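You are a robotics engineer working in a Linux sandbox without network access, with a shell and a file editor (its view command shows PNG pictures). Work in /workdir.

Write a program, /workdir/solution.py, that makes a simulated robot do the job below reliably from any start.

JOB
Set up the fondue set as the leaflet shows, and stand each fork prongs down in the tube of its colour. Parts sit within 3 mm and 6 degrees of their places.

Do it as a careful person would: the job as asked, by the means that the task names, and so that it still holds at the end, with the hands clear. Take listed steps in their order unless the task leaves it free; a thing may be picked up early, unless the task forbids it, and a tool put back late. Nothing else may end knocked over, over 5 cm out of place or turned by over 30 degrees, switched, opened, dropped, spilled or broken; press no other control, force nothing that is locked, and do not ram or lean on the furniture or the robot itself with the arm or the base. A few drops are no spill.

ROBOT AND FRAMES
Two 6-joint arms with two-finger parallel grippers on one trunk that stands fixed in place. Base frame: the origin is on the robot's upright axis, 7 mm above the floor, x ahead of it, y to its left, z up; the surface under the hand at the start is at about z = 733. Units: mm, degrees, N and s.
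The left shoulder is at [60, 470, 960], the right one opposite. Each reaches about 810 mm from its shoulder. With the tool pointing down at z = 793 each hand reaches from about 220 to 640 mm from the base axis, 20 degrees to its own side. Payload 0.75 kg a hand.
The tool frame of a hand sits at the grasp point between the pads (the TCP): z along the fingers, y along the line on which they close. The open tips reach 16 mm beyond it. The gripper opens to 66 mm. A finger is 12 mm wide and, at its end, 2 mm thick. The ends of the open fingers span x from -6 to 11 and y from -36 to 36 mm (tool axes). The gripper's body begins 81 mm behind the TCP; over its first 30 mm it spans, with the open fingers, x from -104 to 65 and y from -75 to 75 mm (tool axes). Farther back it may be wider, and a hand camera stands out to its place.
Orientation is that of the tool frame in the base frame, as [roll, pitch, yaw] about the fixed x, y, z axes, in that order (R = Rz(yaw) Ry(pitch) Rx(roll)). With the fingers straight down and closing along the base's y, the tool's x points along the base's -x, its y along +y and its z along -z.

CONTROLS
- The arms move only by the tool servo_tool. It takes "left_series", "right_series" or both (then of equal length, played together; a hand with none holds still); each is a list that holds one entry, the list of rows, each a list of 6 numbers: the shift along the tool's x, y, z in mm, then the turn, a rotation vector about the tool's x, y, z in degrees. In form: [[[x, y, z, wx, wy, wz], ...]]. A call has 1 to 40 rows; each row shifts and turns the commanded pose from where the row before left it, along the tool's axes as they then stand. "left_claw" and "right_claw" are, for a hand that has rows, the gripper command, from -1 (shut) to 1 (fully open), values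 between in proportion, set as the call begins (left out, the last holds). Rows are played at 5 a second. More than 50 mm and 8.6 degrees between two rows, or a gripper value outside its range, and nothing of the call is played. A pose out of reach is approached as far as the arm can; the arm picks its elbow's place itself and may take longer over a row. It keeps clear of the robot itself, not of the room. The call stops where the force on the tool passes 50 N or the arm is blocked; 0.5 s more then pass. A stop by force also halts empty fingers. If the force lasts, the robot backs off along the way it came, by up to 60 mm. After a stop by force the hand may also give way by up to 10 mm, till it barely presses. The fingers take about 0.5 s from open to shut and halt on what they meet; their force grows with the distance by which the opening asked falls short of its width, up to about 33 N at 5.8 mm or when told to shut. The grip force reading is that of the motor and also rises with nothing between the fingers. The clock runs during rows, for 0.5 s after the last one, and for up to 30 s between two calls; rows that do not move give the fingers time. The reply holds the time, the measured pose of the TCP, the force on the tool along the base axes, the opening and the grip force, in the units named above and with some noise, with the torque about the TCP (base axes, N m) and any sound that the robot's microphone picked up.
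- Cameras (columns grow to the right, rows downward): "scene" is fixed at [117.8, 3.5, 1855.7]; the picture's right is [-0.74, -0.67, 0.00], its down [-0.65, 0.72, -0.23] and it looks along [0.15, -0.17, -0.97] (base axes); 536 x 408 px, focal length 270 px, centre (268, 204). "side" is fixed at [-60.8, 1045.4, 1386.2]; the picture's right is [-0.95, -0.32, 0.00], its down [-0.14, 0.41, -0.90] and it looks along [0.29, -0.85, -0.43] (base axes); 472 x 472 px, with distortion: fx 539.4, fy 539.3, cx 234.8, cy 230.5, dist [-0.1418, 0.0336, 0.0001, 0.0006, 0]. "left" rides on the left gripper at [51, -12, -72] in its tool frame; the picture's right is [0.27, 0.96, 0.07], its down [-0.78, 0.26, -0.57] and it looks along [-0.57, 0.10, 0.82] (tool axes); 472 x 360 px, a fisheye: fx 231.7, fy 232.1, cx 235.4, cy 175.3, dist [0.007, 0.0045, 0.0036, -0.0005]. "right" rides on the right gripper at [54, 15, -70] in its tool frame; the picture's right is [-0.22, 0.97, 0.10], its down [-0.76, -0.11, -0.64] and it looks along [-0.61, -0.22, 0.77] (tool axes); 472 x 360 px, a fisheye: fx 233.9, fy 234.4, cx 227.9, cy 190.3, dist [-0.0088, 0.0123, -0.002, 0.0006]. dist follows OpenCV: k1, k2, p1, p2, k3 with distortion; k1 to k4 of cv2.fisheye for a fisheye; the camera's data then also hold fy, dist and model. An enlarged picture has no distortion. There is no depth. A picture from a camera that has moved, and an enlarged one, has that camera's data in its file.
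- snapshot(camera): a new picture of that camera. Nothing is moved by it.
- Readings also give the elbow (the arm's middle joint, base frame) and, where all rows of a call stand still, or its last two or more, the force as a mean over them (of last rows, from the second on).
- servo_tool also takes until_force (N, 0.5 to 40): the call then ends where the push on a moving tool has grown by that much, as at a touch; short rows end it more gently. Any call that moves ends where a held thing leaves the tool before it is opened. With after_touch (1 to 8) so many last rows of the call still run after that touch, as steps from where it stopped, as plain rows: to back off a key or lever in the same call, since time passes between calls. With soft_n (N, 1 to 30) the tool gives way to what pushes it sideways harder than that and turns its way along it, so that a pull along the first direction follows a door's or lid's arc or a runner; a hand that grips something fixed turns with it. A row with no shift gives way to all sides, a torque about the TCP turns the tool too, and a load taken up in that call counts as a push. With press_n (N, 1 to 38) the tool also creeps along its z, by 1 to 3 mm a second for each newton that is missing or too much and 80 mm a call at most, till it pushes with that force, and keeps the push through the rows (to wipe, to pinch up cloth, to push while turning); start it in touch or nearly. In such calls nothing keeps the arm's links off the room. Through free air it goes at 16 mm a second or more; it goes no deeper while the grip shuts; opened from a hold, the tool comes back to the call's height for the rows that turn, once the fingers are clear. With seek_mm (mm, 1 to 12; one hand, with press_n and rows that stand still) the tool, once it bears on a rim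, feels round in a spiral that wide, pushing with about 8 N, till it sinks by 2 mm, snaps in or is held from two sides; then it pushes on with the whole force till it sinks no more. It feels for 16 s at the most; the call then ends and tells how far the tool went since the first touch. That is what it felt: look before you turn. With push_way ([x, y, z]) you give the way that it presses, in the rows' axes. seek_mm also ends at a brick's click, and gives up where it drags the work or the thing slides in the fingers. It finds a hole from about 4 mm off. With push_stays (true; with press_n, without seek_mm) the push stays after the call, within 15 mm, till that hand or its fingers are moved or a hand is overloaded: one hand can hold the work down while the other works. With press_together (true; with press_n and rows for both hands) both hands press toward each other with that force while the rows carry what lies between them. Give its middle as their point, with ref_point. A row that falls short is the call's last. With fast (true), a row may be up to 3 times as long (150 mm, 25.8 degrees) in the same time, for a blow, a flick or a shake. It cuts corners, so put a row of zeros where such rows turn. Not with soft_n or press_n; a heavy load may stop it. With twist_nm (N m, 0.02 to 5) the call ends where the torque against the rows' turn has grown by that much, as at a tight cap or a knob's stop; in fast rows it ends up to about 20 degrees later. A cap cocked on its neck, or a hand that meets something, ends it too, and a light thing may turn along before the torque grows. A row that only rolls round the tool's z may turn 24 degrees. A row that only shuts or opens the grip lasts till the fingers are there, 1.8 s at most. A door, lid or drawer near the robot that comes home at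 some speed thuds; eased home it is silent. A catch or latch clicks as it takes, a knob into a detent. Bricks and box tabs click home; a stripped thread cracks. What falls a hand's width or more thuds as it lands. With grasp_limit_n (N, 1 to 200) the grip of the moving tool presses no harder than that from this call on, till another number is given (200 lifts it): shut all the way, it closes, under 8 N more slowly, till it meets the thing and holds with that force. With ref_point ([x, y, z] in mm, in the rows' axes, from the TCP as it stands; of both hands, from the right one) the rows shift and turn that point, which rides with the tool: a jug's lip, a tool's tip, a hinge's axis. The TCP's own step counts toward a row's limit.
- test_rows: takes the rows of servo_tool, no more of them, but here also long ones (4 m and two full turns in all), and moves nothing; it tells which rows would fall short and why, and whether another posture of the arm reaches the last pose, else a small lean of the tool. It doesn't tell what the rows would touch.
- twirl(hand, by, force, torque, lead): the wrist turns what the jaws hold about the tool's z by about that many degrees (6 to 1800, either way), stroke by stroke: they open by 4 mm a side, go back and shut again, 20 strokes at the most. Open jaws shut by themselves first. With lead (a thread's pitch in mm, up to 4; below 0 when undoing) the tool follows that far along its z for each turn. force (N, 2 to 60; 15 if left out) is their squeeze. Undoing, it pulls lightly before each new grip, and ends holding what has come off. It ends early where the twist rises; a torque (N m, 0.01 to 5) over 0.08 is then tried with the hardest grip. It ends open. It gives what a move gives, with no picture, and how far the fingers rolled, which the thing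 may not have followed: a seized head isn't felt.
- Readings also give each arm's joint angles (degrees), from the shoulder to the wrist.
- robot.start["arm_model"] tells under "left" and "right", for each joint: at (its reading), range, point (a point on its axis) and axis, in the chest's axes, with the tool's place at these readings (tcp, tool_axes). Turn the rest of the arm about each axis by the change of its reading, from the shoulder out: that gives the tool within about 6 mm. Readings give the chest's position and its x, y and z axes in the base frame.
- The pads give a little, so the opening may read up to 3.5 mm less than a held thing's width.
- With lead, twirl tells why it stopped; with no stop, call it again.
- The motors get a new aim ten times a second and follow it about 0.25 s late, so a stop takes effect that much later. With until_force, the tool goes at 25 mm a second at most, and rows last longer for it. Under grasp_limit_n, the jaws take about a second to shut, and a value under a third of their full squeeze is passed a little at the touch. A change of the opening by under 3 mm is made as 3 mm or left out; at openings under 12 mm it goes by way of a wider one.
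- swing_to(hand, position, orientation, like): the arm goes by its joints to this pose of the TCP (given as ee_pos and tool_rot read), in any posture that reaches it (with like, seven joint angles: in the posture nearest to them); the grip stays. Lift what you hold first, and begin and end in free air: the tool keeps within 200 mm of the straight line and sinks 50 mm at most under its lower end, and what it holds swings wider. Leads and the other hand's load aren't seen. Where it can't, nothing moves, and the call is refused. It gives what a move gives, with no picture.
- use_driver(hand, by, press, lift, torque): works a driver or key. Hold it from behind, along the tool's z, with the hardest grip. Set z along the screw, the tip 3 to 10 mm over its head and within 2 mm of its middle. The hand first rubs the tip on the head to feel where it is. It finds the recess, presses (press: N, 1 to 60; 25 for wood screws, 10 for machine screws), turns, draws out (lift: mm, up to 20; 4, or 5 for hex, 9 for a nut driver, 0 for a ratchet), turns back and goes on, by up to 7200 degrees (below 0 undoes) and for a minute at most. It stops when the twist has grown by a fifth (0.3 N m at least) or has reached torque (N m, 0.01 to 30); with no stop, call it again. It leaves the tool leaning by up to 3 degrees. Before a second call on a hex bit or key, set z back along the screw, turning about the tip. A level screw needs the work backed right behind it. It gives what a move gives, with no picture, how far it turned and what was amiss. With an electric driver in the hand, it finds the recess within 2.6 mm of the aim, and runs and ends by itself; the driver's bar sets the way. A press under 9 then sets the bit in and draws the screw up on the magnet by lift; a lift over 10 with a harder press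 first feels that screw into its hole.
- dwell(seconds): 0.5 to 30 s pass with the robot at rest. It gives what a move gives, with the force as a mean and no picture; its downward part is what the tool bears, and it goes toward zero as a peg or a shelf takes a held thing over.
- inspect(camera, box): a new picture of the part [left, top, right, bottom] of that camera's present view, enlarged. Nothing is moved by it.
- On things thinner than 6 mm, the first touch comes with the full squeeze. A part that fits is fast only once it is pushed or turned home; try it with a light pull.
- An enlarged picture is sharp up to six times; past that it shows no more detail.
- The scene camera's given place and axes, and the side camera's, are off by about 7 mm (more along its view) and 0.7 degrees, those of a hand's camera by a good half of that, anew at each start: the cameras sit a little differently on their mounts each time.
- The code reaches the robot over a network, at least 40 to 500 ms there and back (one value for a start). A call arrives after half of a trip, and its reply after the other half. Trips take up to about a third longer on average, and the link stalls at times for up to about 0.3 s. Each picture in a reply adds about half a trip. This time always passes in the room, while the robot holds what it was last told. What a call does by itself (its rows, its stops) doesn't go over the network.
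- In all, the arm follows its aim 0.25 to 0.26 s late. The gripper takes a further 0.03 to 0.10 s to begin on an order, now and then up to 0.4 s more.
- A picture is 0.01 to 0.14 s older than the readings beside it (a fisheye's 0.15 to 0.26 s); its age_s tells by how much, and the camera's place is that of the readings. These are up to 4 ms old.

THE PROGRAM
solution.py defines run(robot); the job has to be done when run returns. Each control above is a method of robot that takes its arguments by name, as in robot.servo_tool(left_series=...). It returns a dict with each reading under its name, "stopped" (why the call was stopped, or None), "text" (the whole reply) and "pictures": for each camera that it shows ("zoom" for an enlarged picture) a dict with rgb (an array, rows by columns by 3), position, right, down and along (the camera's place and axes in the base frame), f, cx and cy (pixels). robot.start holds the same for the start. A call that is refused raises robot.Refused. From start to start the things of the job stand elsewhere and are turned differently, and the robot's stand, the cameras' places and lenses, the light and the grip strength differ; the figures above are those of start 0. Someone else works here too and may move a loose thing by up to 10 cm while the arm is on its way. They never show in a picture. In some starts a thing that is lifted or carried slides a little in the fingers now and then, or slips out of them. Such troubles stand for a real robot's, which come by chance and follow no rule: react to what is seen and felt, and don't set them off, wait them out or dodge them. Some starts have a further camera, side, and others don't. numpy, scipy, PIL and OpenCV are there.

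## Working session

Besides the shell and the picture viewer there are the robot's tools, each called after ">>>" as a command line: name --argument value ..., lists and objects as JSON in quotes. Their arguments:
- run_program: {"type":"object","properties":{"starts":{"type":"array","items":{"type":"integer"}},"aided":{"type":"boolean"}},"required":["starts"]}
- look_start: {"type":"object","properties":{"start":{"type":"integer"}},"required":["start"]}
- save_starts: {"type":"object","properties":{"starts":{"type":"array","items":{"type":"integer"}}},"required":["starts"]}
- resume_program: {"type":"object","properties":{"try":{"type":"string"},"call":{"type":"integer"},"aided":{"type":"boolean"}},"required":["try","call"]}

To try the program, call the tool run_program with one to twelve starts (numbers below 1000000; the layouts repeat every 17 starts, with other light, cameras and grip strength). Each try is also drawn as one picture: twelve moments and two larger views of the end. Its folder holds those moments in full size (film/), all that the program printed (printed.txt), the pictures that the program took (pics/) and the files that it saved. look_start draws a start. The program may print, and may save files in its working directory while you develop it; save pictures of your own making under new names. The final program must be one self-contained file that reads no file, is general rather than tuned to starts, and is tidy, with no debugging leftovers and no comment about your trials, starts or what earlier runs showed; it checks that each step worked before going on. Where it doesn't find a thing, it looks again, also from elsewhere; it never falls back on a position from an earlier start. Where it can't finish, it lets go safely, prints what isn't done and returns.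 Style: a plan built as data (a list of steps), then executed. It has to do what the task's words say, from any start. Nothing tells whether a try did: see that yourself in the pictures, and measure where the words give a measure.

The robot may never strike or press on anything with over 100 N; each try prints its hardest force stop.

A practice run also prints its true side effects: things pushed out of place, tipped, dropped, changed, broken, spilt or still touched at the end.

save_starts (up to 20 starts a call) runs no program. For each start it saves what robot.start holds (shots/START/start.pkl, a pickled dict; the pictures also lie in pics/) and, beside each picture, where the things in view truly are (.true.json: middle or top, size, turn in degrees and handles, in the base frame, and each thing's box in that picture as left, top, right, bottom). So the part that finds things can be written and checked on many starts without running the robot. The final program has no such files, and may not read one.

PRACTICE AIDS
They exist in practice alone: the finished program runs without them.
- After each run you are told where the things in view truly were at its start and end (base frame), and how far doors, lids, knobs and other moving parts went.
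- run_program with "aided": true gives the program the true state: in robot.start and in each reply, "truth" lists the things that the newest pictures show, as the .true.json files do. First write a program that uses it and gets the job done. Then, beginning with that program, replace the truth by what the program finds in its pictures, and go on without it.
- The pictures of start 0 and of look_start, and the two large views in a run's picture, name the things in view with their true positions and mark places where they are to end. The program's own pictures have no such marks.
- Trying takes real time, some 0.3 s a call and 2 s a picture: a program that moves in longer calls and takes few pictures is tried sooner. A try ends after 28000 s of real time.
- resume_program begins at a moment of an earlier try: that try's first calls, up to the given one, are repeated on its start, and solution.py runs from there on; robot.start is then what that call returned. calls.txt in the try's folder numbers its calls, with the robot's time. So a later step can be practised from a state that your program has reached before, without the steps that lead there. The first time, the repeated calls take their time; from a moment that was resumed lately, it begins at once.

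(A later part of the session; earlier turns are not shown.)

```bash
cd /workdir && grep -E 'DONE' runs/020_start*/log.txt | cut -c10-200; grep -n -B32 -A3 'DONE fuel' runs/020_start0/log.txt | cut -c1-170
```

```text
start0/log.txt:  129 #57 DONE burner cup error 0.38 [ 0.5  0.8 -0.7  0.4  0.   0.2] true [-50.9 -25.9  27.5] yaw -16 tilt 0 belief-true [-0.4  0.3 -0.3]
start0/log.txt:  196 #107 DONE fuel tin error 1.02 [  0.7   0.1  -3.    0.4  -0.3 -75.3] true [-43.9   0.1  34.5] yaw -145 tilt 0 belief-true [-0.5  0.  -2.5]
start0/log.txt:  458 #346 DONE yellow fork error 0.24 [  0.    1.3  -0.8  -1.5  -3.5 103.1] true [106.6 -22.7 119.5] yaw 103 tilt 3 belief-true [ 0.1 -0.8 -1. ]
start0/log.txt:  548 #400 DONE green fork error 0.27 [  1.1   1.8  -1.7   1.7   0.6 118.1] true [115.5  24.  119.5] yaw 118 tilt 2 belief-true [ 0.2 -0.7 -1.7]
start0/log.txt:  632 #455 DONE blue fork error 0.21 [ -0.6  -0.7  -1.3  -2.9   1.8 115.5] true [109.1  71.1 119.5] yaw 118 tilt 4 belief-true [ 0.  -1.2 -1.4]
start1/log.txt:  210 #102 DONE burner cup error 0.55 [ 0.   0.1 -1.2 -0.1 -0.  -3.3] true [-52.7 -26.6  27.5] yaw -18 tilt 0 belief-true [-0.7  1.1 -0.6]
start1/log.txt:  274 #144 DONE fuel tin error 0.93 [  0.1   0.5  -2.8   0.1  -0.5 -90.1] true [-45.1  -0.6  34.5] yaw 166 tilt 0 belief-true [ 0.1  1.2 -2.3]
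start1/log.txt:  336 #184 DONE fuel tin error 0.36 [  0.1  -0.5  -0.9  -0.6   0.5 105.2] true [-44.1  -0.8  34.5] yaw 167 tilt 0 belief-true [-0.8  0.5 -0.4]
start1/log.txt:  402 #227 DONE burner cover error 0.44 [-0.4 -0.7 -1.1 -0.  -0.1  0.2] true [-37.6 -27.8  46.5] yaw 16 tilt 0 belief-true [-0.5  1.  -1. ]
start1/log.txt:  478 #279 DONE stove leg error 0.13 [  0.1  -0.2  -0.3   0.1  -0.2 119.5] true [-45.5  64.9  61.5] yaw 132 tilt 0 belief-true [ 0.6  0.8 -0.3]
start1/log.txt:  546 #322 DONE stove leg error 0.16 [  0.   -0.4  -0.3   0.3  -0.2 104.9] true [-101.4  -34.7   61.5] yaw 9 tilt 0 belief-true [-0.6  1.1 -0.3]
start1/log.txt:  605 #358 DONE stove leg error 0.13 [   0.3   -0.1   -0.1    0.    -0.2 -119.7] true [ 13.3 -33.5  61.5] yaw 60 tilt 0 belief-true [-0.9  0.5 -0.1]
start1/log.txt:  674 #406 DONE iron ring error 0.53 [ -1.   -1.1  -0.4  -0.2   0.  120.3] true [-45.3  -1.6  99.5] yaw 121 tilt 0 belief-true [-0.7  0.5 -0.4]
start1/log.txt:  746 #461 DONE iron ring error 0.38 [ 0.4 -0.9 -0.6 -0.1 -0.  -0.1] true [-44.3  -1.8  99.5] yaw 120 tilt 0 belief-true [-0.2  1.  -0.6]
start1/log.txt:  810 #507 DONE caquelon error 0.83 [ 2.4 -0.7 -0.1 -0.2 -0.1  0.4] true [-82.   -1.  135.5] yaw -1 tilt 0 belief-true [-2.2  0.1 -0.2]
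start1/log.txt:  874 #554 DONE caquelon error 0.76 [-0.  -2.3  0.2 -0.2 -0.1  0.9] true [-84.6  -3.5 135.5] yaw 1 tilt 0 belief-true [-2.   0.7  0.1]
start1/log.txt:  973 #616 DONE blue fork error 0.36 [  0.8  -2.3   2.7  -2.2  -4.4 -98.8] true [110.3  71.6 119.5] yaw -101 tilt 4 belief-true [ 0.6 -0.4  2.4]
start1/log.txt: 1402 #890 DONE yellow fork error 0.18 [ -1.2   0.5  -0.2  -2.6   0.3 -11.7] true [113.  -16.9 119.5] yaw -11 tilt 3 belief-true [-1.2 -0.1 -0.3]
start1/log.txt: 1546 #977 DONE red fork error 0.28 [-1.7 -0.4  1.5 -1.7  3.6  5. ] true [117.5 -62.8 119.5] yaw 6 tilt 4 belief-true [-1.  -0.3  1.2]
start4/log.txt:  100 #51 DONE burner cup error 0.22 [-0.2 -0.4 -0.5  0.2 -0.2  0.1] true [-51.4 -27.3  27.5] yaw -15 tilt 0 belief-true [-0.8  0.8 -0.1]
start4/log.txt:  164 #101 DONE fuel tin error 0.54 [   0.2   -0.5   -1.5    1.9   -0.1 -165.1] true [-44.9  -1.7  34.5] yaw 139 tilt 0 belief-true [-0.2  1.2 -1. ]
start4/log.txt:  215 #141 DONE burner cover error 0.40 [-1.  -0.3 -0.6 -0.2  0.1  0.2] true [-38.4 -27.2  46.5] yaw 15 tilt 0 belief-true [-0.4  0.6 -0.5]
start4/log.txt:  286 #197 DONE stove leg error 0.17 [  0.3   0.4  -0.1   0.2  -0.  -90.2] true [-45.2  65.5  61.5] yaw -165 tilt 0 belief-true [ 0.4  0.7 -0.1]
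start4/log.txt:  356 #246 DONE stove leg error 0.06 [  0.1   0.1  -0.1   0.1   0.1 105.1] true [-101.6  -34.4   61.5] yaw -114 tilt 0 belief-true [-0.4  1.6 -0.1]
start4/log.txt:  426 #300 DONE stove leg error 0.13 [ -0.    0.4  -0.1   0.3  -0.3 135. ] true [ 13.1 -33.5  61.5] yaw -4 tilt 0 belief-true [-1.   0.6 -0.1]
start4/log.txt:  546 #387 DONE iron ring error 0.41 [  -0.5    0.4   -1.    -0.1   -0.2 -120. ] true [-45.7   0.2  99.5] yaw 120 tilt 0 belief-true [ 0.1  0.3 -1. ]
start4/log.txt:  607 #436 DONE caquelon error 0.44 [-0.9 -0.9  0.1  0.3 -0.1  0.3] true [-84.8  -2.3 135.5] yaw 1 tilt 0 belief-true [-2.6  1.   0.1]
start4/log.txt:  733 #516 DONE blue fork error 0.14 [-0.9 -0.9 -0.4 -0.2  0.4 15. ] true [112.1  66.1 119.5] yaw 15 tilt 1 belief-true [-0.5 -0.6 -0.4]
start4/log.txt:  866 #604 DONE green fork error 0.17 [-0.6  1.6 -0.2 -1.2 -0.  -2.4] true [111.8  25.7 119.5] yaw 0 tilt 1 belief-true [-0.5  0.  -0.3]
start4/log.txt:  995 #691 DONE yellow fork error 0.18 [   0.3    0.9   -0.4    1.6   -2.6 -120.1] true [109.1 -18.9 119.5] yaw -120 tilt 2 belief-true [-0.7 -0.  -0.5]
start4/log.txt: 1135 #785 DONE red fork error 0.21 [-0.4  0.3 -0.7  2.3  1.8 14.3] true [116.2 -69.1 119.5] yaw 16 tilt 3 belief-true [-0.9 -0.4 -0.8]
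start7/log.txt:  122 #67 DONE burner cup error 0.35 [ 0.9 -0.2 -0.6 -0.1 -0.2  0.2] true [-51.9 -25.3  28.5] yaw -15 tilt 0 belief-true [ 0.7 -1.2 -1. ]
start7/log.txt:  175 #106 DONE fuel tin error 0.33 [  0.2  -0.6  -0.8  -0.6   0.5 120.8] true [-45.2   0.8  35.5] yaw 41 tilt 0 belief-true [ 0.4 -1.2 -1.3]
start7/log.txt:  277 #169 DONE burner cover error 0.81 [ 1.2 -1.8 -1.1  0.  -0.1 -0.4] true [-36.7 -26.9  46.5] yaw 14 tilt 0 belief-true [ 0.2 -0.6 -1.1]
start7/log.txt:  335 #214 DONE burner cover error 0.26 [-0.1 -0.1 -0.8  0.  -0.1  1. ] true [-38.3 -25.3  46.5] yaw 16 tilt 0 belief-true [ 0.6 -0.7 -0.8]
start7/log.txt:  458 #301 DONE stove leg error 0.03 [  0.   -0.   -0.1   0.2   0.1 -60.4] true [-44.2  66.   61.5] yaw 45 tilt 0 belief-true [-0.8 -0.1 -0.1]
start7/log.txt:  527 #352 DONE stove leg error 0.09 [  0.2  -0.2   0.   -0.    0.  120.3] true [-102.4  -34.3   61.5] yaw 56 tilt 0 belief-true [0.4 1.2 0. ]
start7/log.txt:  596 #406 DONE stove leg error 0.09 [  0.1  -0.3  -0.    0.1  -0.1 134.9] true [ 11.8 -33.   61.5] yaw 98 tilt 0 belief-true [ 0.5 -0.4 -0. ]
108-  170 #85      creep err [-0.5 -1.1  1.7] 0.7 sl 000--- open 57.9
109-  171 #86      creep err [1.1 0.6 0.7] 1.0 sl 0+0+-- open 57.9
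110-  171 #86    hover 25 [ 1.1  0.6 25.7]
111-  171 #87    pic 18 slab score 0.79 len 72 d [-0.3  0.2 -0.   0.   0.   0. ] 
112-  171 #87    pic 18 burner cup score 0.67 len 47 d [-0.  -0.1 -0.  -0.   0.  -0. ] 
113-  171 #87    pic 18 fuel tin score 0.78 len 211 d [ 0.  0.  0.  0.  0. -0.] 
114-  171 #87    fuel tin tilt 1.0 true [-43.    0.6  61.5] yaw -146 tilt 1 belief-true [-0.4 -0.4 -1.4]
115-  173 #88      creep err [ 1.6 -0.   1.4] 1.1 sl 0+0--- open 57.9
116-  174 #89      creep err [-0.1 -0.7  0.3] 1.2 sl 0+0++- open 57.9
117-  175 #90      creep err [-0.4 -0.8  0.1] 1.3 sl 000+-- open 57.9
118-  176 #91      creep err [-0.4 -0.8  0. ] 1.3 sl 000+-+ open 57.9
119-  177 #92      creep err [ 0.5 -1.7  0.2] 1.3 sl 000+-+ open 57.9
120-  178 #93      creep err [ 0.8 -1.3  0. ] 1.5 sl 000+-- open 57.9
121-  179 #94      creep err [-0.4 -2.   0.7] 2.0 sl 000++- open 57.9
122-  180 #95      creep err [ 1.8 -1.4 -0.9] 0.4 sl +00--+ open 57.9
123-  180 #95    hover 20.5 [ 1.8 -1.4 19.6]
124-  181 #96      creep err [ 0.4 -0.5  0.3] 0.7 sl 0+0+-- open 57.9
125-  183 #97      creep err [-0.2 -1.2 -0.4] 0.8 sl 0+0+-- open 57.9
126-  185 #98      creep err [ 0.4 -0.5  1.4] 0.7 sl 0+0+-- open 57.9
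127-  186 #99      creep err [ 0.5 -0.1  1.3] 0.7 sl 000+-- open 57.9
128-  187 #100      creep err [-0.1 -0.3 -0.4] 0.8 sl 0+0+-- open 57.9
129-  187 #100    sink [-0.1 -0.3 -0.9]
130-  189 #101      creep err [-0.6 -0.7 -1.7] 0.8 sl 0-00+- open 57.9
131-  190 #102      creep err [-0.7 -0.7 -1.7] 0.8 sl 000+-- open 57.9
132-  191 #103      creep err [-0.7 -0.7 -1.7] 0.8 sl 000+-- open 57.9
133-  191 #103    hover 2 [-0.7 -0.7  0.3]
134-  192 #104      creep err [1.3 0.1 1. ] 0.3 sl 000--0 open 57.9
135-  193 #105    grip 66.0 -> 66.0 0.0
136-  196 #106      straight err [-0.1 -1.3 -0.6] 0.5 open 66.0
137-  196 #107    pic 19 slab score 0.82 len 88 d [-0.1 -0.   0.1 -0.   0.   0. ] 
138-  196 #107    pic 19 fuel tin score 0.79 len 231 d [-0.1  0.2 -3.   0.4  0.  -0. ] 
139-  196 #107    fuel tin tilt 0.2 true [-43.9   0.1  34.5] yaw -145 tilt 0 belief-true [-0.5  0.  -2.5]
140:  196 #107 DONE fuel tin error 1.02 [  0.7   0.1  -3.    0.4  -0.3 -75.3] true [-43.9   0.1  34.5] yaw -145 tilt 0 belief-true [-0.5  0.  -2.5]
141-  202 #119 survey slab 0.62/2809, leaf 0.63/1694, caqu 0.60/1360, ring 0.76/1114, rest 0.63/666, bloc 0.58/519, cove 0.77/773, cup* 0.54/424 MOVED 0.9 1.2, tin* 0.71/
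142-  202 #119 TROUBLE there is no way to grip the fuel tin and to put it in its place
143-  202 #130 survey slab 0.61/2801, leaf 0.63/1693, caqu 0.61/1360, ring 0.76/1114, rest 0.62/666, bloc 0.58/519, cove 0.77/773, cup* 0.54/416, tin 0.71/362, red 0.51/5
```

```bash
cd /workdir && grep -n -B34 -A14 'STOPPED' runs/020_start7/log.txt | cut -c1-220
```

```text
489-  588 #399    sink [ 0.1  0.  -0.3]
490-  590 #400      creep err [ 0.6  0.3 -2.4] 1.9 sl 00000- open 10.8
491-  591 #401      creep err [ 0.3  0.  -2.2] 1.8 sl 000++- open 10.8
492-  592 #402      creep err [ 0.3  0.  -2.2] 1.8 sl 000++- open 10.8
493-  592 #402    hover 2 [ 0.3  0.  -0.2]
494-  592 #403      creep err [0.  0.  1.3] 0.0 sl 0000+0 open 10.8
495-  594 #404    grip 22.8 -> 22.8 0.2
496-  596 #405      straight err [-2.5 -0.4 -2.1] 0.3 open 22.8
497-  596 #406    pic 65 slab score 0.63 len 201 d [ 0.6 -0.1 -0.4  0.  -0.1 -0.1] 
498-  596 #406    pic 65 stove leg score 0.74 len 118 d [-0.6  0.3 -0.  -0.1 -0.1  0. ] 
499-  596 #406    stove leg tilt 0.1 true [ 11.8 -33.   61.5] yaw 98 tilt 0 belief-true [ 0.5 -0.4 -0. ]
500-  596 #406 DONE stove leg error 0.09 [  0.1  -0.3  -0.    0.1  -0.1 134.9] true [ 11.8 -33.   61.5] yaw 98 tilt 0 belief-true [ 0.5 -0.4 -0. ]
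501-  602 #420 survey slab 0.69/2670, leaf 0.61/1656, caqu 0.68/1240, ring 0.84/1121, rest 0.69/656, bloc 0.68/471, cove* 0.67/671, cup* 0.80/134, tin* 0.00/0, red 0.54/570, yell 0.56/630, gree 0.56/559, blue 0.58/567, l
502-  602 #420 MOVE iron ring left cost 10.7 grasp 27 [446.5 -76.7 741.6] real 482
503-  615 #421    travel left err [-2.   0.2  0.2] q [-24  51  65 -42  45  75] open 43.9
504-  615 #423    pic 67 iron ring score 0.82 len 190 d [-0.3  0.8 -0.   0.2 -0.1  0.1] 
505-  615 #423    pic 68 iron ring score 0.79 len 180 d [-0.2  0.2  0.2  0.1  0.1  0. ] 
506-  615 #423    iron ring tilt 0.0 true [-299.4  -75.2   14.5] yaw -160 tilt 0 belief-true [ 0.2  2.5 -0.9]
507-  619 #424      creep err [-1.6  0.9 -2.3] 0.6 sl 0+0--+ open 43.9
508-  620 #425      creep err [1.1 0.1 0.6] 0.1 sl 0+0--+ open 43.9
509-  620 #425    hover 13 [ 1.1  0.1 13.6]
510-  620 #427    pic 69 iron ring score 0.76 len 561 d [ 0.1  0.2 -0.1  0.   0.  -0. ] 
511-  620 #427    pic 70 iron ring score 0.81 len 119 d [-0.1 -0.1 -0.   0.  -0.   0. ] 
512-  620 #427    iron ring tilt 0.0 true [-299.4  -75.2   14.5] yaw -160 tilt 0 belief-true [ 0.1  2.5 -0.9]
513-  623 #428      creep err [ 2.4 -2.2  5.4] 0.8 sl 0+0--+ open 43.9
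514-  624 #429      creep err [ 0.1 -0.2  0.1] 0.5 sl 0+0++- open 43.9
515-  624 #429    hover 4 [ 0.1 -0.2  4.1]
516-  625 #430      creep err [ 1.7  0.3 -0.1] 0.3 sl 0+0--+ open 43.9
517-  625 #430    sink [ 1.7  0.3 -0.1]
518-  627 #431    grip 0 -> 25.9 33.2
519-  630 #432      straight err [ 3.   0.4 -4.9] 0.8 open 25.9
520-  630 #434    pic 71 iron ring score 0.77 len 206 d [ 1.  -0.1  0.1  0.2 -0.1  0.2] 
521-  630 #434    pic 72 iron ring score 0.83 len 70 d [ 0.4 -0.2  0.2 -0.  -0.1  0.4] 
522-  630 #434    iron ring tilt 0.2 true [-302.2  -73.    55.5] yaw -159 tilt 0 belief-true [ 0.7  2.8 -1.3]
523:  632 #435 STOPPED stopped in row 6 (left hand): the force on the tool passed its limit at 50 N (the readings are from after the stop); the commanded pose is now the measured one | clock: 632.4
524-left_ee_pos: [563.5, 100.9, 807.9]
525-left_tool_rot: [-178.5, 35.7, 103.3]
526-left_wrist_force: [0.2, 0.8, -0.6]
527-left_moment: [-0.02, 0.56, -0.22]
528-left_opening: 25.9
529-left_grip_force: 33.1
530-left_
531-  632 #435 TROUBLE the left arm was stopped (stopped in row 6 (left hand): the force on the tool passed its limit at 50 N (the readings are from after the stop); the commanded pose is now the measured one)
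532-  632 #435 TROUBLE the iron ring can't be put down the way it is held
533-  632 #435 TROUBLE the iron ring can't be put down the way it is held
534-  632 #435 TROUBLE the iron ring can't be put down the way it is held
535-  634 #436      creep err [0.9 1.2 4. ] 0.3 sl 000++- open 25.9
536-  636 #437      creep err [0.3 1.1 2.6] 1.2 sl 00+--+ open 25.9
537-  638 #438      creep err [0.6 2.  5.2] 1.1 sl 000+++ open 25.9
```

```bash
cd /workdir && grep -m1 -B30 -A3 'TROUBLE' runs/020_start1/log.txt | cut -c1-170; grep -E 'MOVE .* fork|sink' runs/020_start1/log.txt | tail -32 | cut -c1-100
```

```text
  967 #611      creep err [ 0.9 -0.1 -1.9] 1.2 sl 000-++ open 11.2
  968 #612      creep err [ 1.3  0.7 -1.8] 1.0 sl 000--0 open 11.2
  968 #612    hover 2 [1.3 0.7 0.2]
  969 #613      creep err [-0.7 -0.7  1.6] 0.3 sl 000++- open 11.2
  970 #614    grip 23.2 -> 23.1 0.1
  973 #615      straight err [0.3 0.1 0.2] 0.1 open 23.1
  973 #616    pic 122 slab score 0.61 len 173 d [-0.   0.4 -0.1  0.   0.   0.1] 
  973 #616    pic 122 blue fork score 0.44 len 146 d [-3.9 -2.4  2.4  1.9 -3.9  6.7] 
  973 #616    blue fork tilt 4.4 true [110.3  71.6 119.5] yaw -101 tilt 4 belief-true [ 0.6 -0.4  2.4]
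  973 #616 DONE blue fork error 0.36 [  0.8  -2.3   2.7  -2.2  -4.4 -98.8] true [110.3  71.6 119.5] yaw -101 tilt 4 belief-true [ 0.6 -0.4  2.4]
  983 #627 survey slab 0.56/2046, leaf 0.60/1664, caqu* 0.69/1339, ring* 0.56/521, rest 0.63/1031, bloc 0.66/479, cove* 0.82/60, cup* 0.65/61, tin* 0.00/0, red 0.48/556, 
  983 #627 MOVE green fork left cost 4.3 grasp 6 [369.4  34.5 741.9] real 879
  997 #628    travel left err [0.1 1.1 0.8] q [-33  15 128   7  43  46] open 23.8
  997 #630    pic 124 green fork score 0.39 len 220 d [ 0.1 -0.6 -1.3  0.1 -0.1 -0.2] 
  997 #630    pic 125 green fork score 0.52 len 143 d [-0.8  0.1 -0.6 -0.1 -0.1 -0. ] 
  997 #630    green fork tilt 90.2 true [-390.1 -147.1    5.5] yaw -3 tilt 90 belief-true [-0.8  2.3 -0.4]
 1002 #631      creep err [-1.3  0.6 -0.8] 1.1 sl 0+00-- open 23.8
 1004 #632      creep err [ 1.7 -1.6  0.3] 0.5 sl 0+0+-- open 23.8
 1005 #633      creep err [ 1.5 -1.3  0.1] 0.5 sl 000++- open 23.8
 1006 #634      creep err [0.1 0.3 0.6] 0.9 sl 000++0 open 23.8
 1006 #634    hover 13 [ 0.1  0.3 13.9]
 1006 #636    pic 126 green fork score 0.57 len 132 d [-0.2 -0.1  0.2  0.1 -0.1 -0.1] 
 1006 #636    pic 127 green fork score 0.39 len 233 d [-0.1  0.2 -0.   0.1  0.  -0.1] 
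 1006 #636    green fork tilt 90.3 true [-390.1 -147.1    5.5] yaw -3 tilt 90 belief-true [-0.9  2.3 -0.5]
 1010 #637      creep err [ 1.7 -0.8 -0. ] 0.8 sl 0+0+-- open 23.8
 1010 #638      creep err [ 0.4  0.2 -0.4] 1.2 sl 0+0-+- open 23.8
 1010 #638    hover 4 [0.4 0.2 3.6]
 1012 #639      creep err [0.6 0.6 3.2] 1.2 sl 0+0+-+ open 22.8
 1013 #640      creep err [0.8 0.5 5.4] 1.2 sl 0+0+-+ open 22.4
 1013 #640    sink [0.8 0.5 2.9]
 1013 #640 TROUBLE the fingers don't get down to the green fork
 1015 #641      straight err [ 3.1 -1.7  1.5] 0.3 open 23.8
 1022 #653 survey slab 0.57/2027, leaf 0.59/1664, caqu* 0.69/1339, ring* 0.56/525, rest 0.64/1027, bloc 0.66/479, cove* 0.81/60, cup* 0.60/61, tin* 0.00/0, red 0.50/556, 
 1022 #653 MOVE green fork left cost 4.4 grasp 7 [319.4 109.5 740.8] real 909
  870 #549    sink [-0.4  0.6  2.3]
  882 #565 MOVE blue fork right cost 1.8 grasp 0 final real 768
  913 #580    sink [-1.1 -0.6 -0.2]
  964 #609    sink [1.5 1.5 0.5]
  983 #627 MOVE green fork left cost 4.3 grasp 6 [369.4  34.5 741.9] real 879
 1013 #640    sink [0.8 0.5 2.9]
 1022 #653 MOVE green fork left cost 4.4 grasp 7 [319.4 109.5 740.8] real 909
 1050 #664    sink [-0.2  0.4  2.8]
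 1058 #677 MOVE green fork left cost 4.6 grasp 8 [369.4  34.5 740.7] real 937
 1085 #687    sink [-0.2  0.2  2.9]
 1094 #700 MOVE green fork left cost 4.8 grasp 5 [394.4  59.5 740.8] real 966
 1119 #709    sink [ 1.1 -0.1  3.3]
 1128 #722 MOVE green fork left cost 5.0 grasp 16 [319.4  84.5 740.7] real 994
 1157 #734    sink [-0.1  0.2  3.4]
 1165 #747 MOVE green fork left cost 5.0 grasp 15 [319.4  59.5 740.5] real 1022
 1188 #756    sink [0.8 0.5 3.1]
 1197 #769 MOVE yellow fork left cost 4.7 grasp 17 [369.4  84.5 740.5] real 1047
 1223 #779    sink [0.2 0.7 2.6]
 1232 #792 MOVE yellow fork left cost 4.8 grasp 14 [319.4  59.5 740.5] real 1072
 1257 #800    sink [0.3 0.2 3.1]
 1266 #813 MOVE yellow fork left cost 4.9 grasp 18 [344.4  84.5 740.4] real 1096
 1295 #826    sink [1.3 0.3 2.4]
 1310 #837    sink [ 1.3 -0.3  1.2]
 1324 #843 MOVE yellow fork right cost 0.2 grasp 4 final real 1135
 1340 #851    sink [0.8 0.5 0.9]
 1392 #883    sink [ 0.7  0.3 -0.5]
 1408 #901 MOVE red fork left cost 4.5 grasp 3 [369.4  84.5 740.8] real 1227
 1432 #910    sink [-0.1 -0.4  2.2]
 1454 #921    sink [ 0.5  0.8 -1.2]
 1466 #926 MOVE red fork right cost 2.3 grasp 23 final real 1262
 1491 #941    sink [ 0.9 -0.1 -2.3]
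 1537 #970    sink [-1.2 -0.4 -0.2]
```

```bash
cd /workdir && grep -E 'mount|calib' runs/020_start*/log.txt | cut -c10-190; for s in 0 4; do grep -A16 -E 'MOVE .* fork' runs/020_start$s/log.txt >/dev/null; awk '/MOVE .* fork/{m=$0;f=1} /sink/{if(f){print substr(m,1,70), $0;f=0}}' runs/020_start$s/log.txt; done; grep -E ' #(91[0-9]|92[0-9]|82[6-9]|83[0-9]) ' runs/020_start1/log.txt | grep -E 'pic|grip|fork' | cut -c1-150
```

```text
start0/log.txt:   30 #15 mount [ 1.3  2.3 -3.6 -0.   0.2 -0.1]
start0/log.txt:   42 #20 calib right off [-0.2 -0.4 -0.4  0.9  1.6  1.6] base [ 1.8  0.5 -0.6 -0.   0.4 -0. ] cam [ 1.1  2.2 -3.6 -0.1  0.3 -0.1] sd [0.2 0.2 0.2 0.1 0.1 0.1]
start0/log.txt:   56 #23 mount [-1.1 -1.7  4.9  0.3 -0.1  0.2]
start0/log.txt:   68 #28 calib left off [-1.   0.8 -0.1  3.7  0.7 -0.9] base [-2.6 -2.3  1.   0.3 -0.3 -0. ] cam [-1.  -2.2  5.  -0.  -0.2  0.1] sd [0.2 0.1 0.2 0.1 0.1 0.1]
start1/log.txt:   32 #14 mount [ 1.3  1.2  0.3  0.  -0.3  0.3]
start1/log.txt:   41 #19 calib right off [ 0.2  0.2 -0.3 -0.1  0.9 -2.6] base [-0.5  0.4 -0.8  0.1  0.1  0. ] cam [ 1.   1.1  0.4 -0.1 -0.2  0.3] sd [0.2 0.2 0.2 0.1 0.1 0.1]
start1/log.txt:   54 #22 mount [-0.5 -1.6 11.5  0.2 -0.5  1.4]
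start1/log.txt:   64 #27 calib left off [-0.3  0.8 -0.5  1.  -0.4 -4.1] base [-8.2 -2.3  2.7  0.3 -0.2 -0. ] cam [ 0.5 -0.9 11.1  0.7 -1.1  1.4] sd [0.1 0.2 0.2 0.1 0.1 0.1]
start4/log.txt:   26 #14 mount [-1.6  2.2 -2.4 -0.1 -0.2  0.3]
start4/log.txt:   34 #19 calib right off [-0.6 -0.3 -0.1  3.2 -2.5 -5.3] base [-8.8 -4.9  0.6  0.   0.4 -0. ] cam [-1.5  2.3 -2.2 -0.1 -0.2  0.3] sd [0.1 0.1 0.2 0.1 0.1 0.1]
start4/log.txt:   46 #22 mount [ 2.5  0.4  1.  -0.2  0.1 -0.2]
start4/log.txt:   58 #27 calib left off [-0.6 -0.1  0.1  3.2  0.1  2.1] base [-4.1 -3.4 -0.8  0.   0.  -0. ] cam [ 2.4  0.6  1.  -0.   0.2 -0.3] sd [0.1 0.1 0.2 0.1 0.1 0.1]
start7/log.txt:   30 #17 mount [-2.6  1.5  3.9  0.4 -0.1  0.4]
start7/log.txt:   39 #22 calib right off [-1.2  0.2 -0.3  3.4  0.8  0.5] base [-0.7 -6.3 -0.7  0.   0.  -0. ] cam [-2.7  1.7  3.9  0.5 -0.1  0.4] sd [0.2 0.2 0.2 0.1 0.1 0.1]
start7/log.txt:   51 #25 mount [ 1.2  1.5  6.5 -0.4 -0.1 -0.6]
start7/log.txt:   66 #30 calib left off [ 0.1 -0.4  0.  -1.6 -2.9 -3.4] base [-3.9 -2.  -2.4  0.1  0.1  0. ] cam [ 0.9  1.2  6.5 -0.5  0.1 -0.6] sd [0.2 0.2 0.2 0.1 0.1 0.1]
  300 #255 MOVE yellow fork left cost 1.3 grasp 3 final real 272   324 #264    sink [ 1.9 -1.  -0.2]
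  465 #358 MOVE green fork left cost 1.0 grasp 4 final real 404   489 #366    sink [-0.2  0.9 -0.6]
  555 #412 MOVE blue fork left cost 2.2 grasp 5 final real 472   578 #420    sink [ 0.1  0.2 -0.6]
  613 #447 MOVE blue fork left cost 5.1 grasp 15 [331.9  52.5 736.4] r   632 #454    sink [-0.8  0.1  0.3]
  665 #469 MOVE blue fork right cost 0.1 grasp 4 final real 576   682 #478    sink [0.4 0.8 0.4]
  738 #527 MOVE green fork left cost 4.4 grasp 16 [356.9  77.5 735.7]    760 #537    sink [-0.   1.2  0.2]
  791 #552 MOVE green fork right cost 0.4 grasp 3 final real 706   818 #572    sink [1.  1.2 0.7]
  872 #615 MOVE yellow fork left cost 4.4 grasp 5 [356.9 127.5 734.8]    891 #623    sink [ 0.1  1.5 -0.3]
  922 #640 MOVE yellow fork right cost 0.4 grasp 2 final real 844   944 #654    sink [ 1.3 -0.5  0.3]
 1003 #702 MOVE red fork left cost 4.3 grasp 15 [331.9  52.5 735.3] re  1028 #716    sink [0.2 0.8 0.6]
 1060 #730 MOVE red fork right cost 0.3 grasp 5 final real 981  1078 #741    sink [ 0.8 -0.1  0. ]
 1297 #827    grip 0 -> 11.2 33.6
 1299 #830    pic 162 yellow fork score 0.65 len 141 d [-0.1 -4.5  0.9 -1.4  0.2 -0.1] 
 1299 #830    pic 163 yellow fork score 0.51 len 61 d [-0.1 -0.  -0.1  0.1 -0.5 -0.4] 
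 1299 #830    yellow fork tilt 90.3 true [-330.7 -103.5   50.5] yaw 25 tilt 90 belief-true [-0.4  1.5 -1.5] inhand [153.8   6.2  58. ] sd [1.1 0.5 0.4
 1303 #833    pic 164 yellow fork score 0.64 len 144 d [ 0.  -0.   0.  -0.  -0.  -0.2] 
 1303 #833    pic 165 yellow fork score 0.64 len 60 d [ 0.1  0.   0.   0.  -0.  -0. ] 
 1303 #833    yellow fork tilt 90.1 true [-203.2 -162.3   32.5] yaw -140 tilt 90 belief-true [ 0.1 -0.9 -2.4] inhand [153.9   6.3  57.8] sd [0.9 0.5 0
 1313 #839    grip 23.2 -> 23.1 0.0
 1433 #911    grip 0 -> 11.2 33.3
 1436 #913    pic 183 red fork score 0.63 len 137 d [-0.2  2.  -0.6 -1.1 -0.2  0.5] 
 1436 #913    red fork tilt 90.3 true [-353.1  -35.4   50.5] yaw 84 tilt 90 belief-true [ 0.1  2.8 -0.1] inhand [-147.7    0.8   59.9] sd [0.6 0.5 0.3
 1445 #916    pic 184 red fork score 0.68 len 112 d [-1.6  0.2 -0.   0.   0.8  1.5] 
 1445 #916    pic 185 red fork score 0.34 len 39 d [ 1.2 -0.5 -0.  -0.3 -0.8 -0. ] MISS
 1445 #916    red fork tilt 88.9 true [-190.7 -137.3   31.5] yaw 83 tilt 89 belief-true [-7.7 -1.4 -2.5] inhand [-146.9    1.    62.9] sd [1.8 0.7 0.4
 1457 #923    grip 23.2 -> 23.1 0.1
 1459 #925    pic 186 red fork score 0.44 len 350 d [-2.2 -2.1 -1.7 -1.5 -0.9 -0.3] 
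 1459 #925    red fork tilt 90.9 true [-190.3 -135.4    5.5] yaw 118 tilt 90 belief-true [-7.5  0.5 -2.7]
 1466 #926 MOVE red fork right cost 2.3 grasp 23 final real 1262
 1473 #928    pic 187 red fork score 0.47 len 332 d [ 0.6 -6.2  0.8  1.1  0.4 -0.5] 
 1473 #928    red fork tilt 90.6 true [-190.3 -135.4    5.5] yaw 118 tilt 90 belief-true [-1.6  2.6 -2.2]
```

View /workdir/runs/020_start7/film.png

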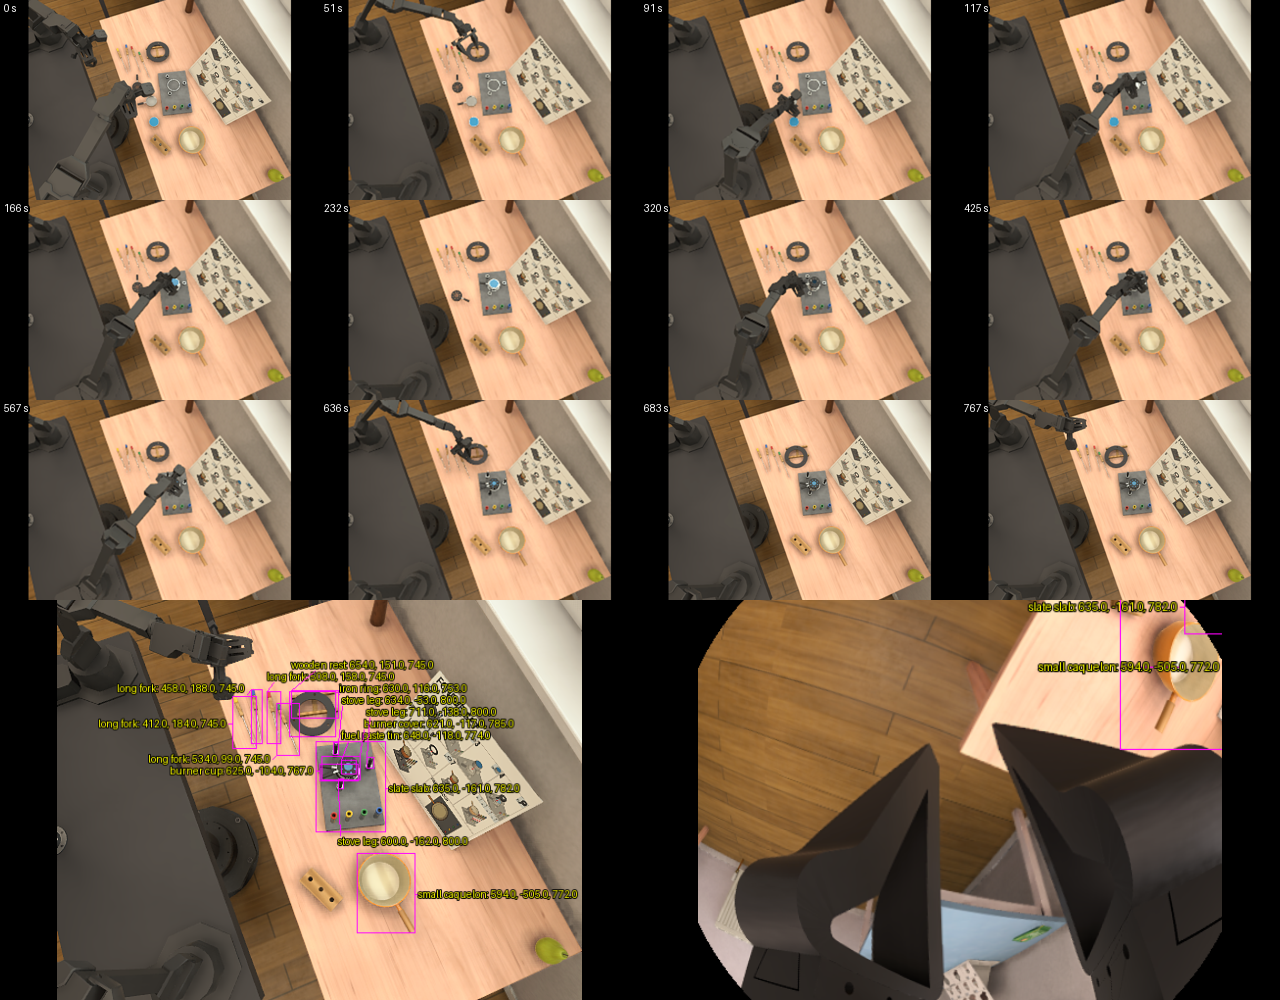

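```bash
cd /workdir && ls runs/020_start7 | grep -v -E '^[os][0-9]+.jpg' ; grep -E '^ *43[2-7]\b' runs/020_start7/calls.txt | cut -c1-1500; tail -c 600 runs/020_start7/printed.txt; sed -n 538,560p runs/020_start7/log.txt | cut -c1-200
```

```text
calls.txt
film
film.png
log.txt
moves.pkl
pics
printed.txt
shots.pkl
solution.py
432 629.6 s servo_tool
433 629.8 s inspect
434 630.0 s inspect
435 632.4 s servo_tool
436 633.7 s servo_tool
437 635.6 s servo_tool
 way.
Trouble while recovering: the left arm finds no free way.
Trouble while recovering: the left arm finds no free way.
Trouble while recovering: the left arm finds no free way.
Trouble: the left arm finds no free way.
Trouble while recovering: the left arm finds no free way.
Trouble while recovering: the left arm finds no free way.
Trouble while recovering: the left arm finds no free way.
Not done: set the iron ring on the legs; set the caquelon on the ring; stand the blue fork in its tube; stand the green fork in its tube; stand the yellow fork in its tube; stand the red fork in its tube.
  639 #439      creep err [ -3.5   3.1 -13.1] 1.2 sl 0+0--+ open 25.9
  641 #440      creep err [-0.7  2.1 -5.4] 1.6 sl 0+0--+ open 25.9
  643 #441      creep err [ 2.9 -0.4  5.5] 3.1 sl 0+0--+ open 25.9
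  644 #442      creep err [1.8 0.5 5.3] 2.9 sl 000++- open 25.9
  646 #443      creep err [1.6 0.9 7.7] 2.9 sl 000++- open 25.9
  646 #443    sink [1.6 0.9 5.2]
  647 #444    grip 66.0 -> 65.8 0.0
  650 #445      straight err [ -2.9   3.6 -15.1] 1.3 open 65.8
  656 #459 survey slab 0.69/2689, leaf 0.61/1656, caqu 0.67/1240, ring 0.00/0, rest 0.41/1141, bloc 0.68/471, cove* 0.67/671, cup* 0.79/133, tin* 0.00/0, red 0.54/570, yell 0.56/630, gree 0.55/560, bl
  656 #459 MOVE iron ring left cost 9.9 grasp 126 [446.5 -76.7 741.8] real 526
  666 #460    travel left err [ 1.6 -4.   9.6] q [ 73 -12  85   4 106  26] open 43.7
  666 #461    pic 74 iron ring score 0.05 len 295 d [ 0.  0.  0.  0. -0.  0.] MISS
  666 #461    iron ring tilt 37.2 true [-261.9  -90.4   14.5] yaw -163 tilt 9 belief-true [-477.3 -730.7  384. ]
  666 #461 TROUBLE the iron ring isn't where it was
  669 #476 survey slab 0.69/2689, leaf 0.61/1656, caqu 0.67/1240, ring 0.00/0, rest 0.41/1141, bloc 0.68/471, cove* 0.66/671, cup* 0.79/133, tin* 0.00/0, red 0.54/570, yell 0.56/630, gree 0.55/560, bl
  669 #476 MOVE iron ring left cost 9.8 grasp 162 [446.5 -51.7 741.8] real 538
  679 #477    travel left err [ 0.1 -0.8  0.6] q [ 67 -16  93  13 103   4] open 43.7
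  679 #478    pic 76 iron ring score 0.05 len 563 d [-0. -0.  0. -0.  0. -0.] MISS
  679 #478    iron ring tilt 37.7 true [-261.9  -90.4   14.5] yaw -163 tilt 9 belief-true [-442.7 -736.   372. ]
  679 #478 TROUBLE the iron ring isn't where it was
  683 #493 survey slab 0.69/2689, leaf 0.61/1656, caqu 0.67/1240, ring 0.00/0, rest 0.41/1141, bloc 0.68/471, cove* 0.67/671, cup* 0.79/133, tin* 0.00/0, red 0.54/570, yell 0.56/630, gree 0.55/560, bl
  683 #493 MOVE iron ring left cost 10.3 grasp 28 [446.5 -51.7 741.8] real 552
  692 #494    travel left err [0.7 0.4 0.9] q [ 51  -8  88   0 111   0] open 43.7
```

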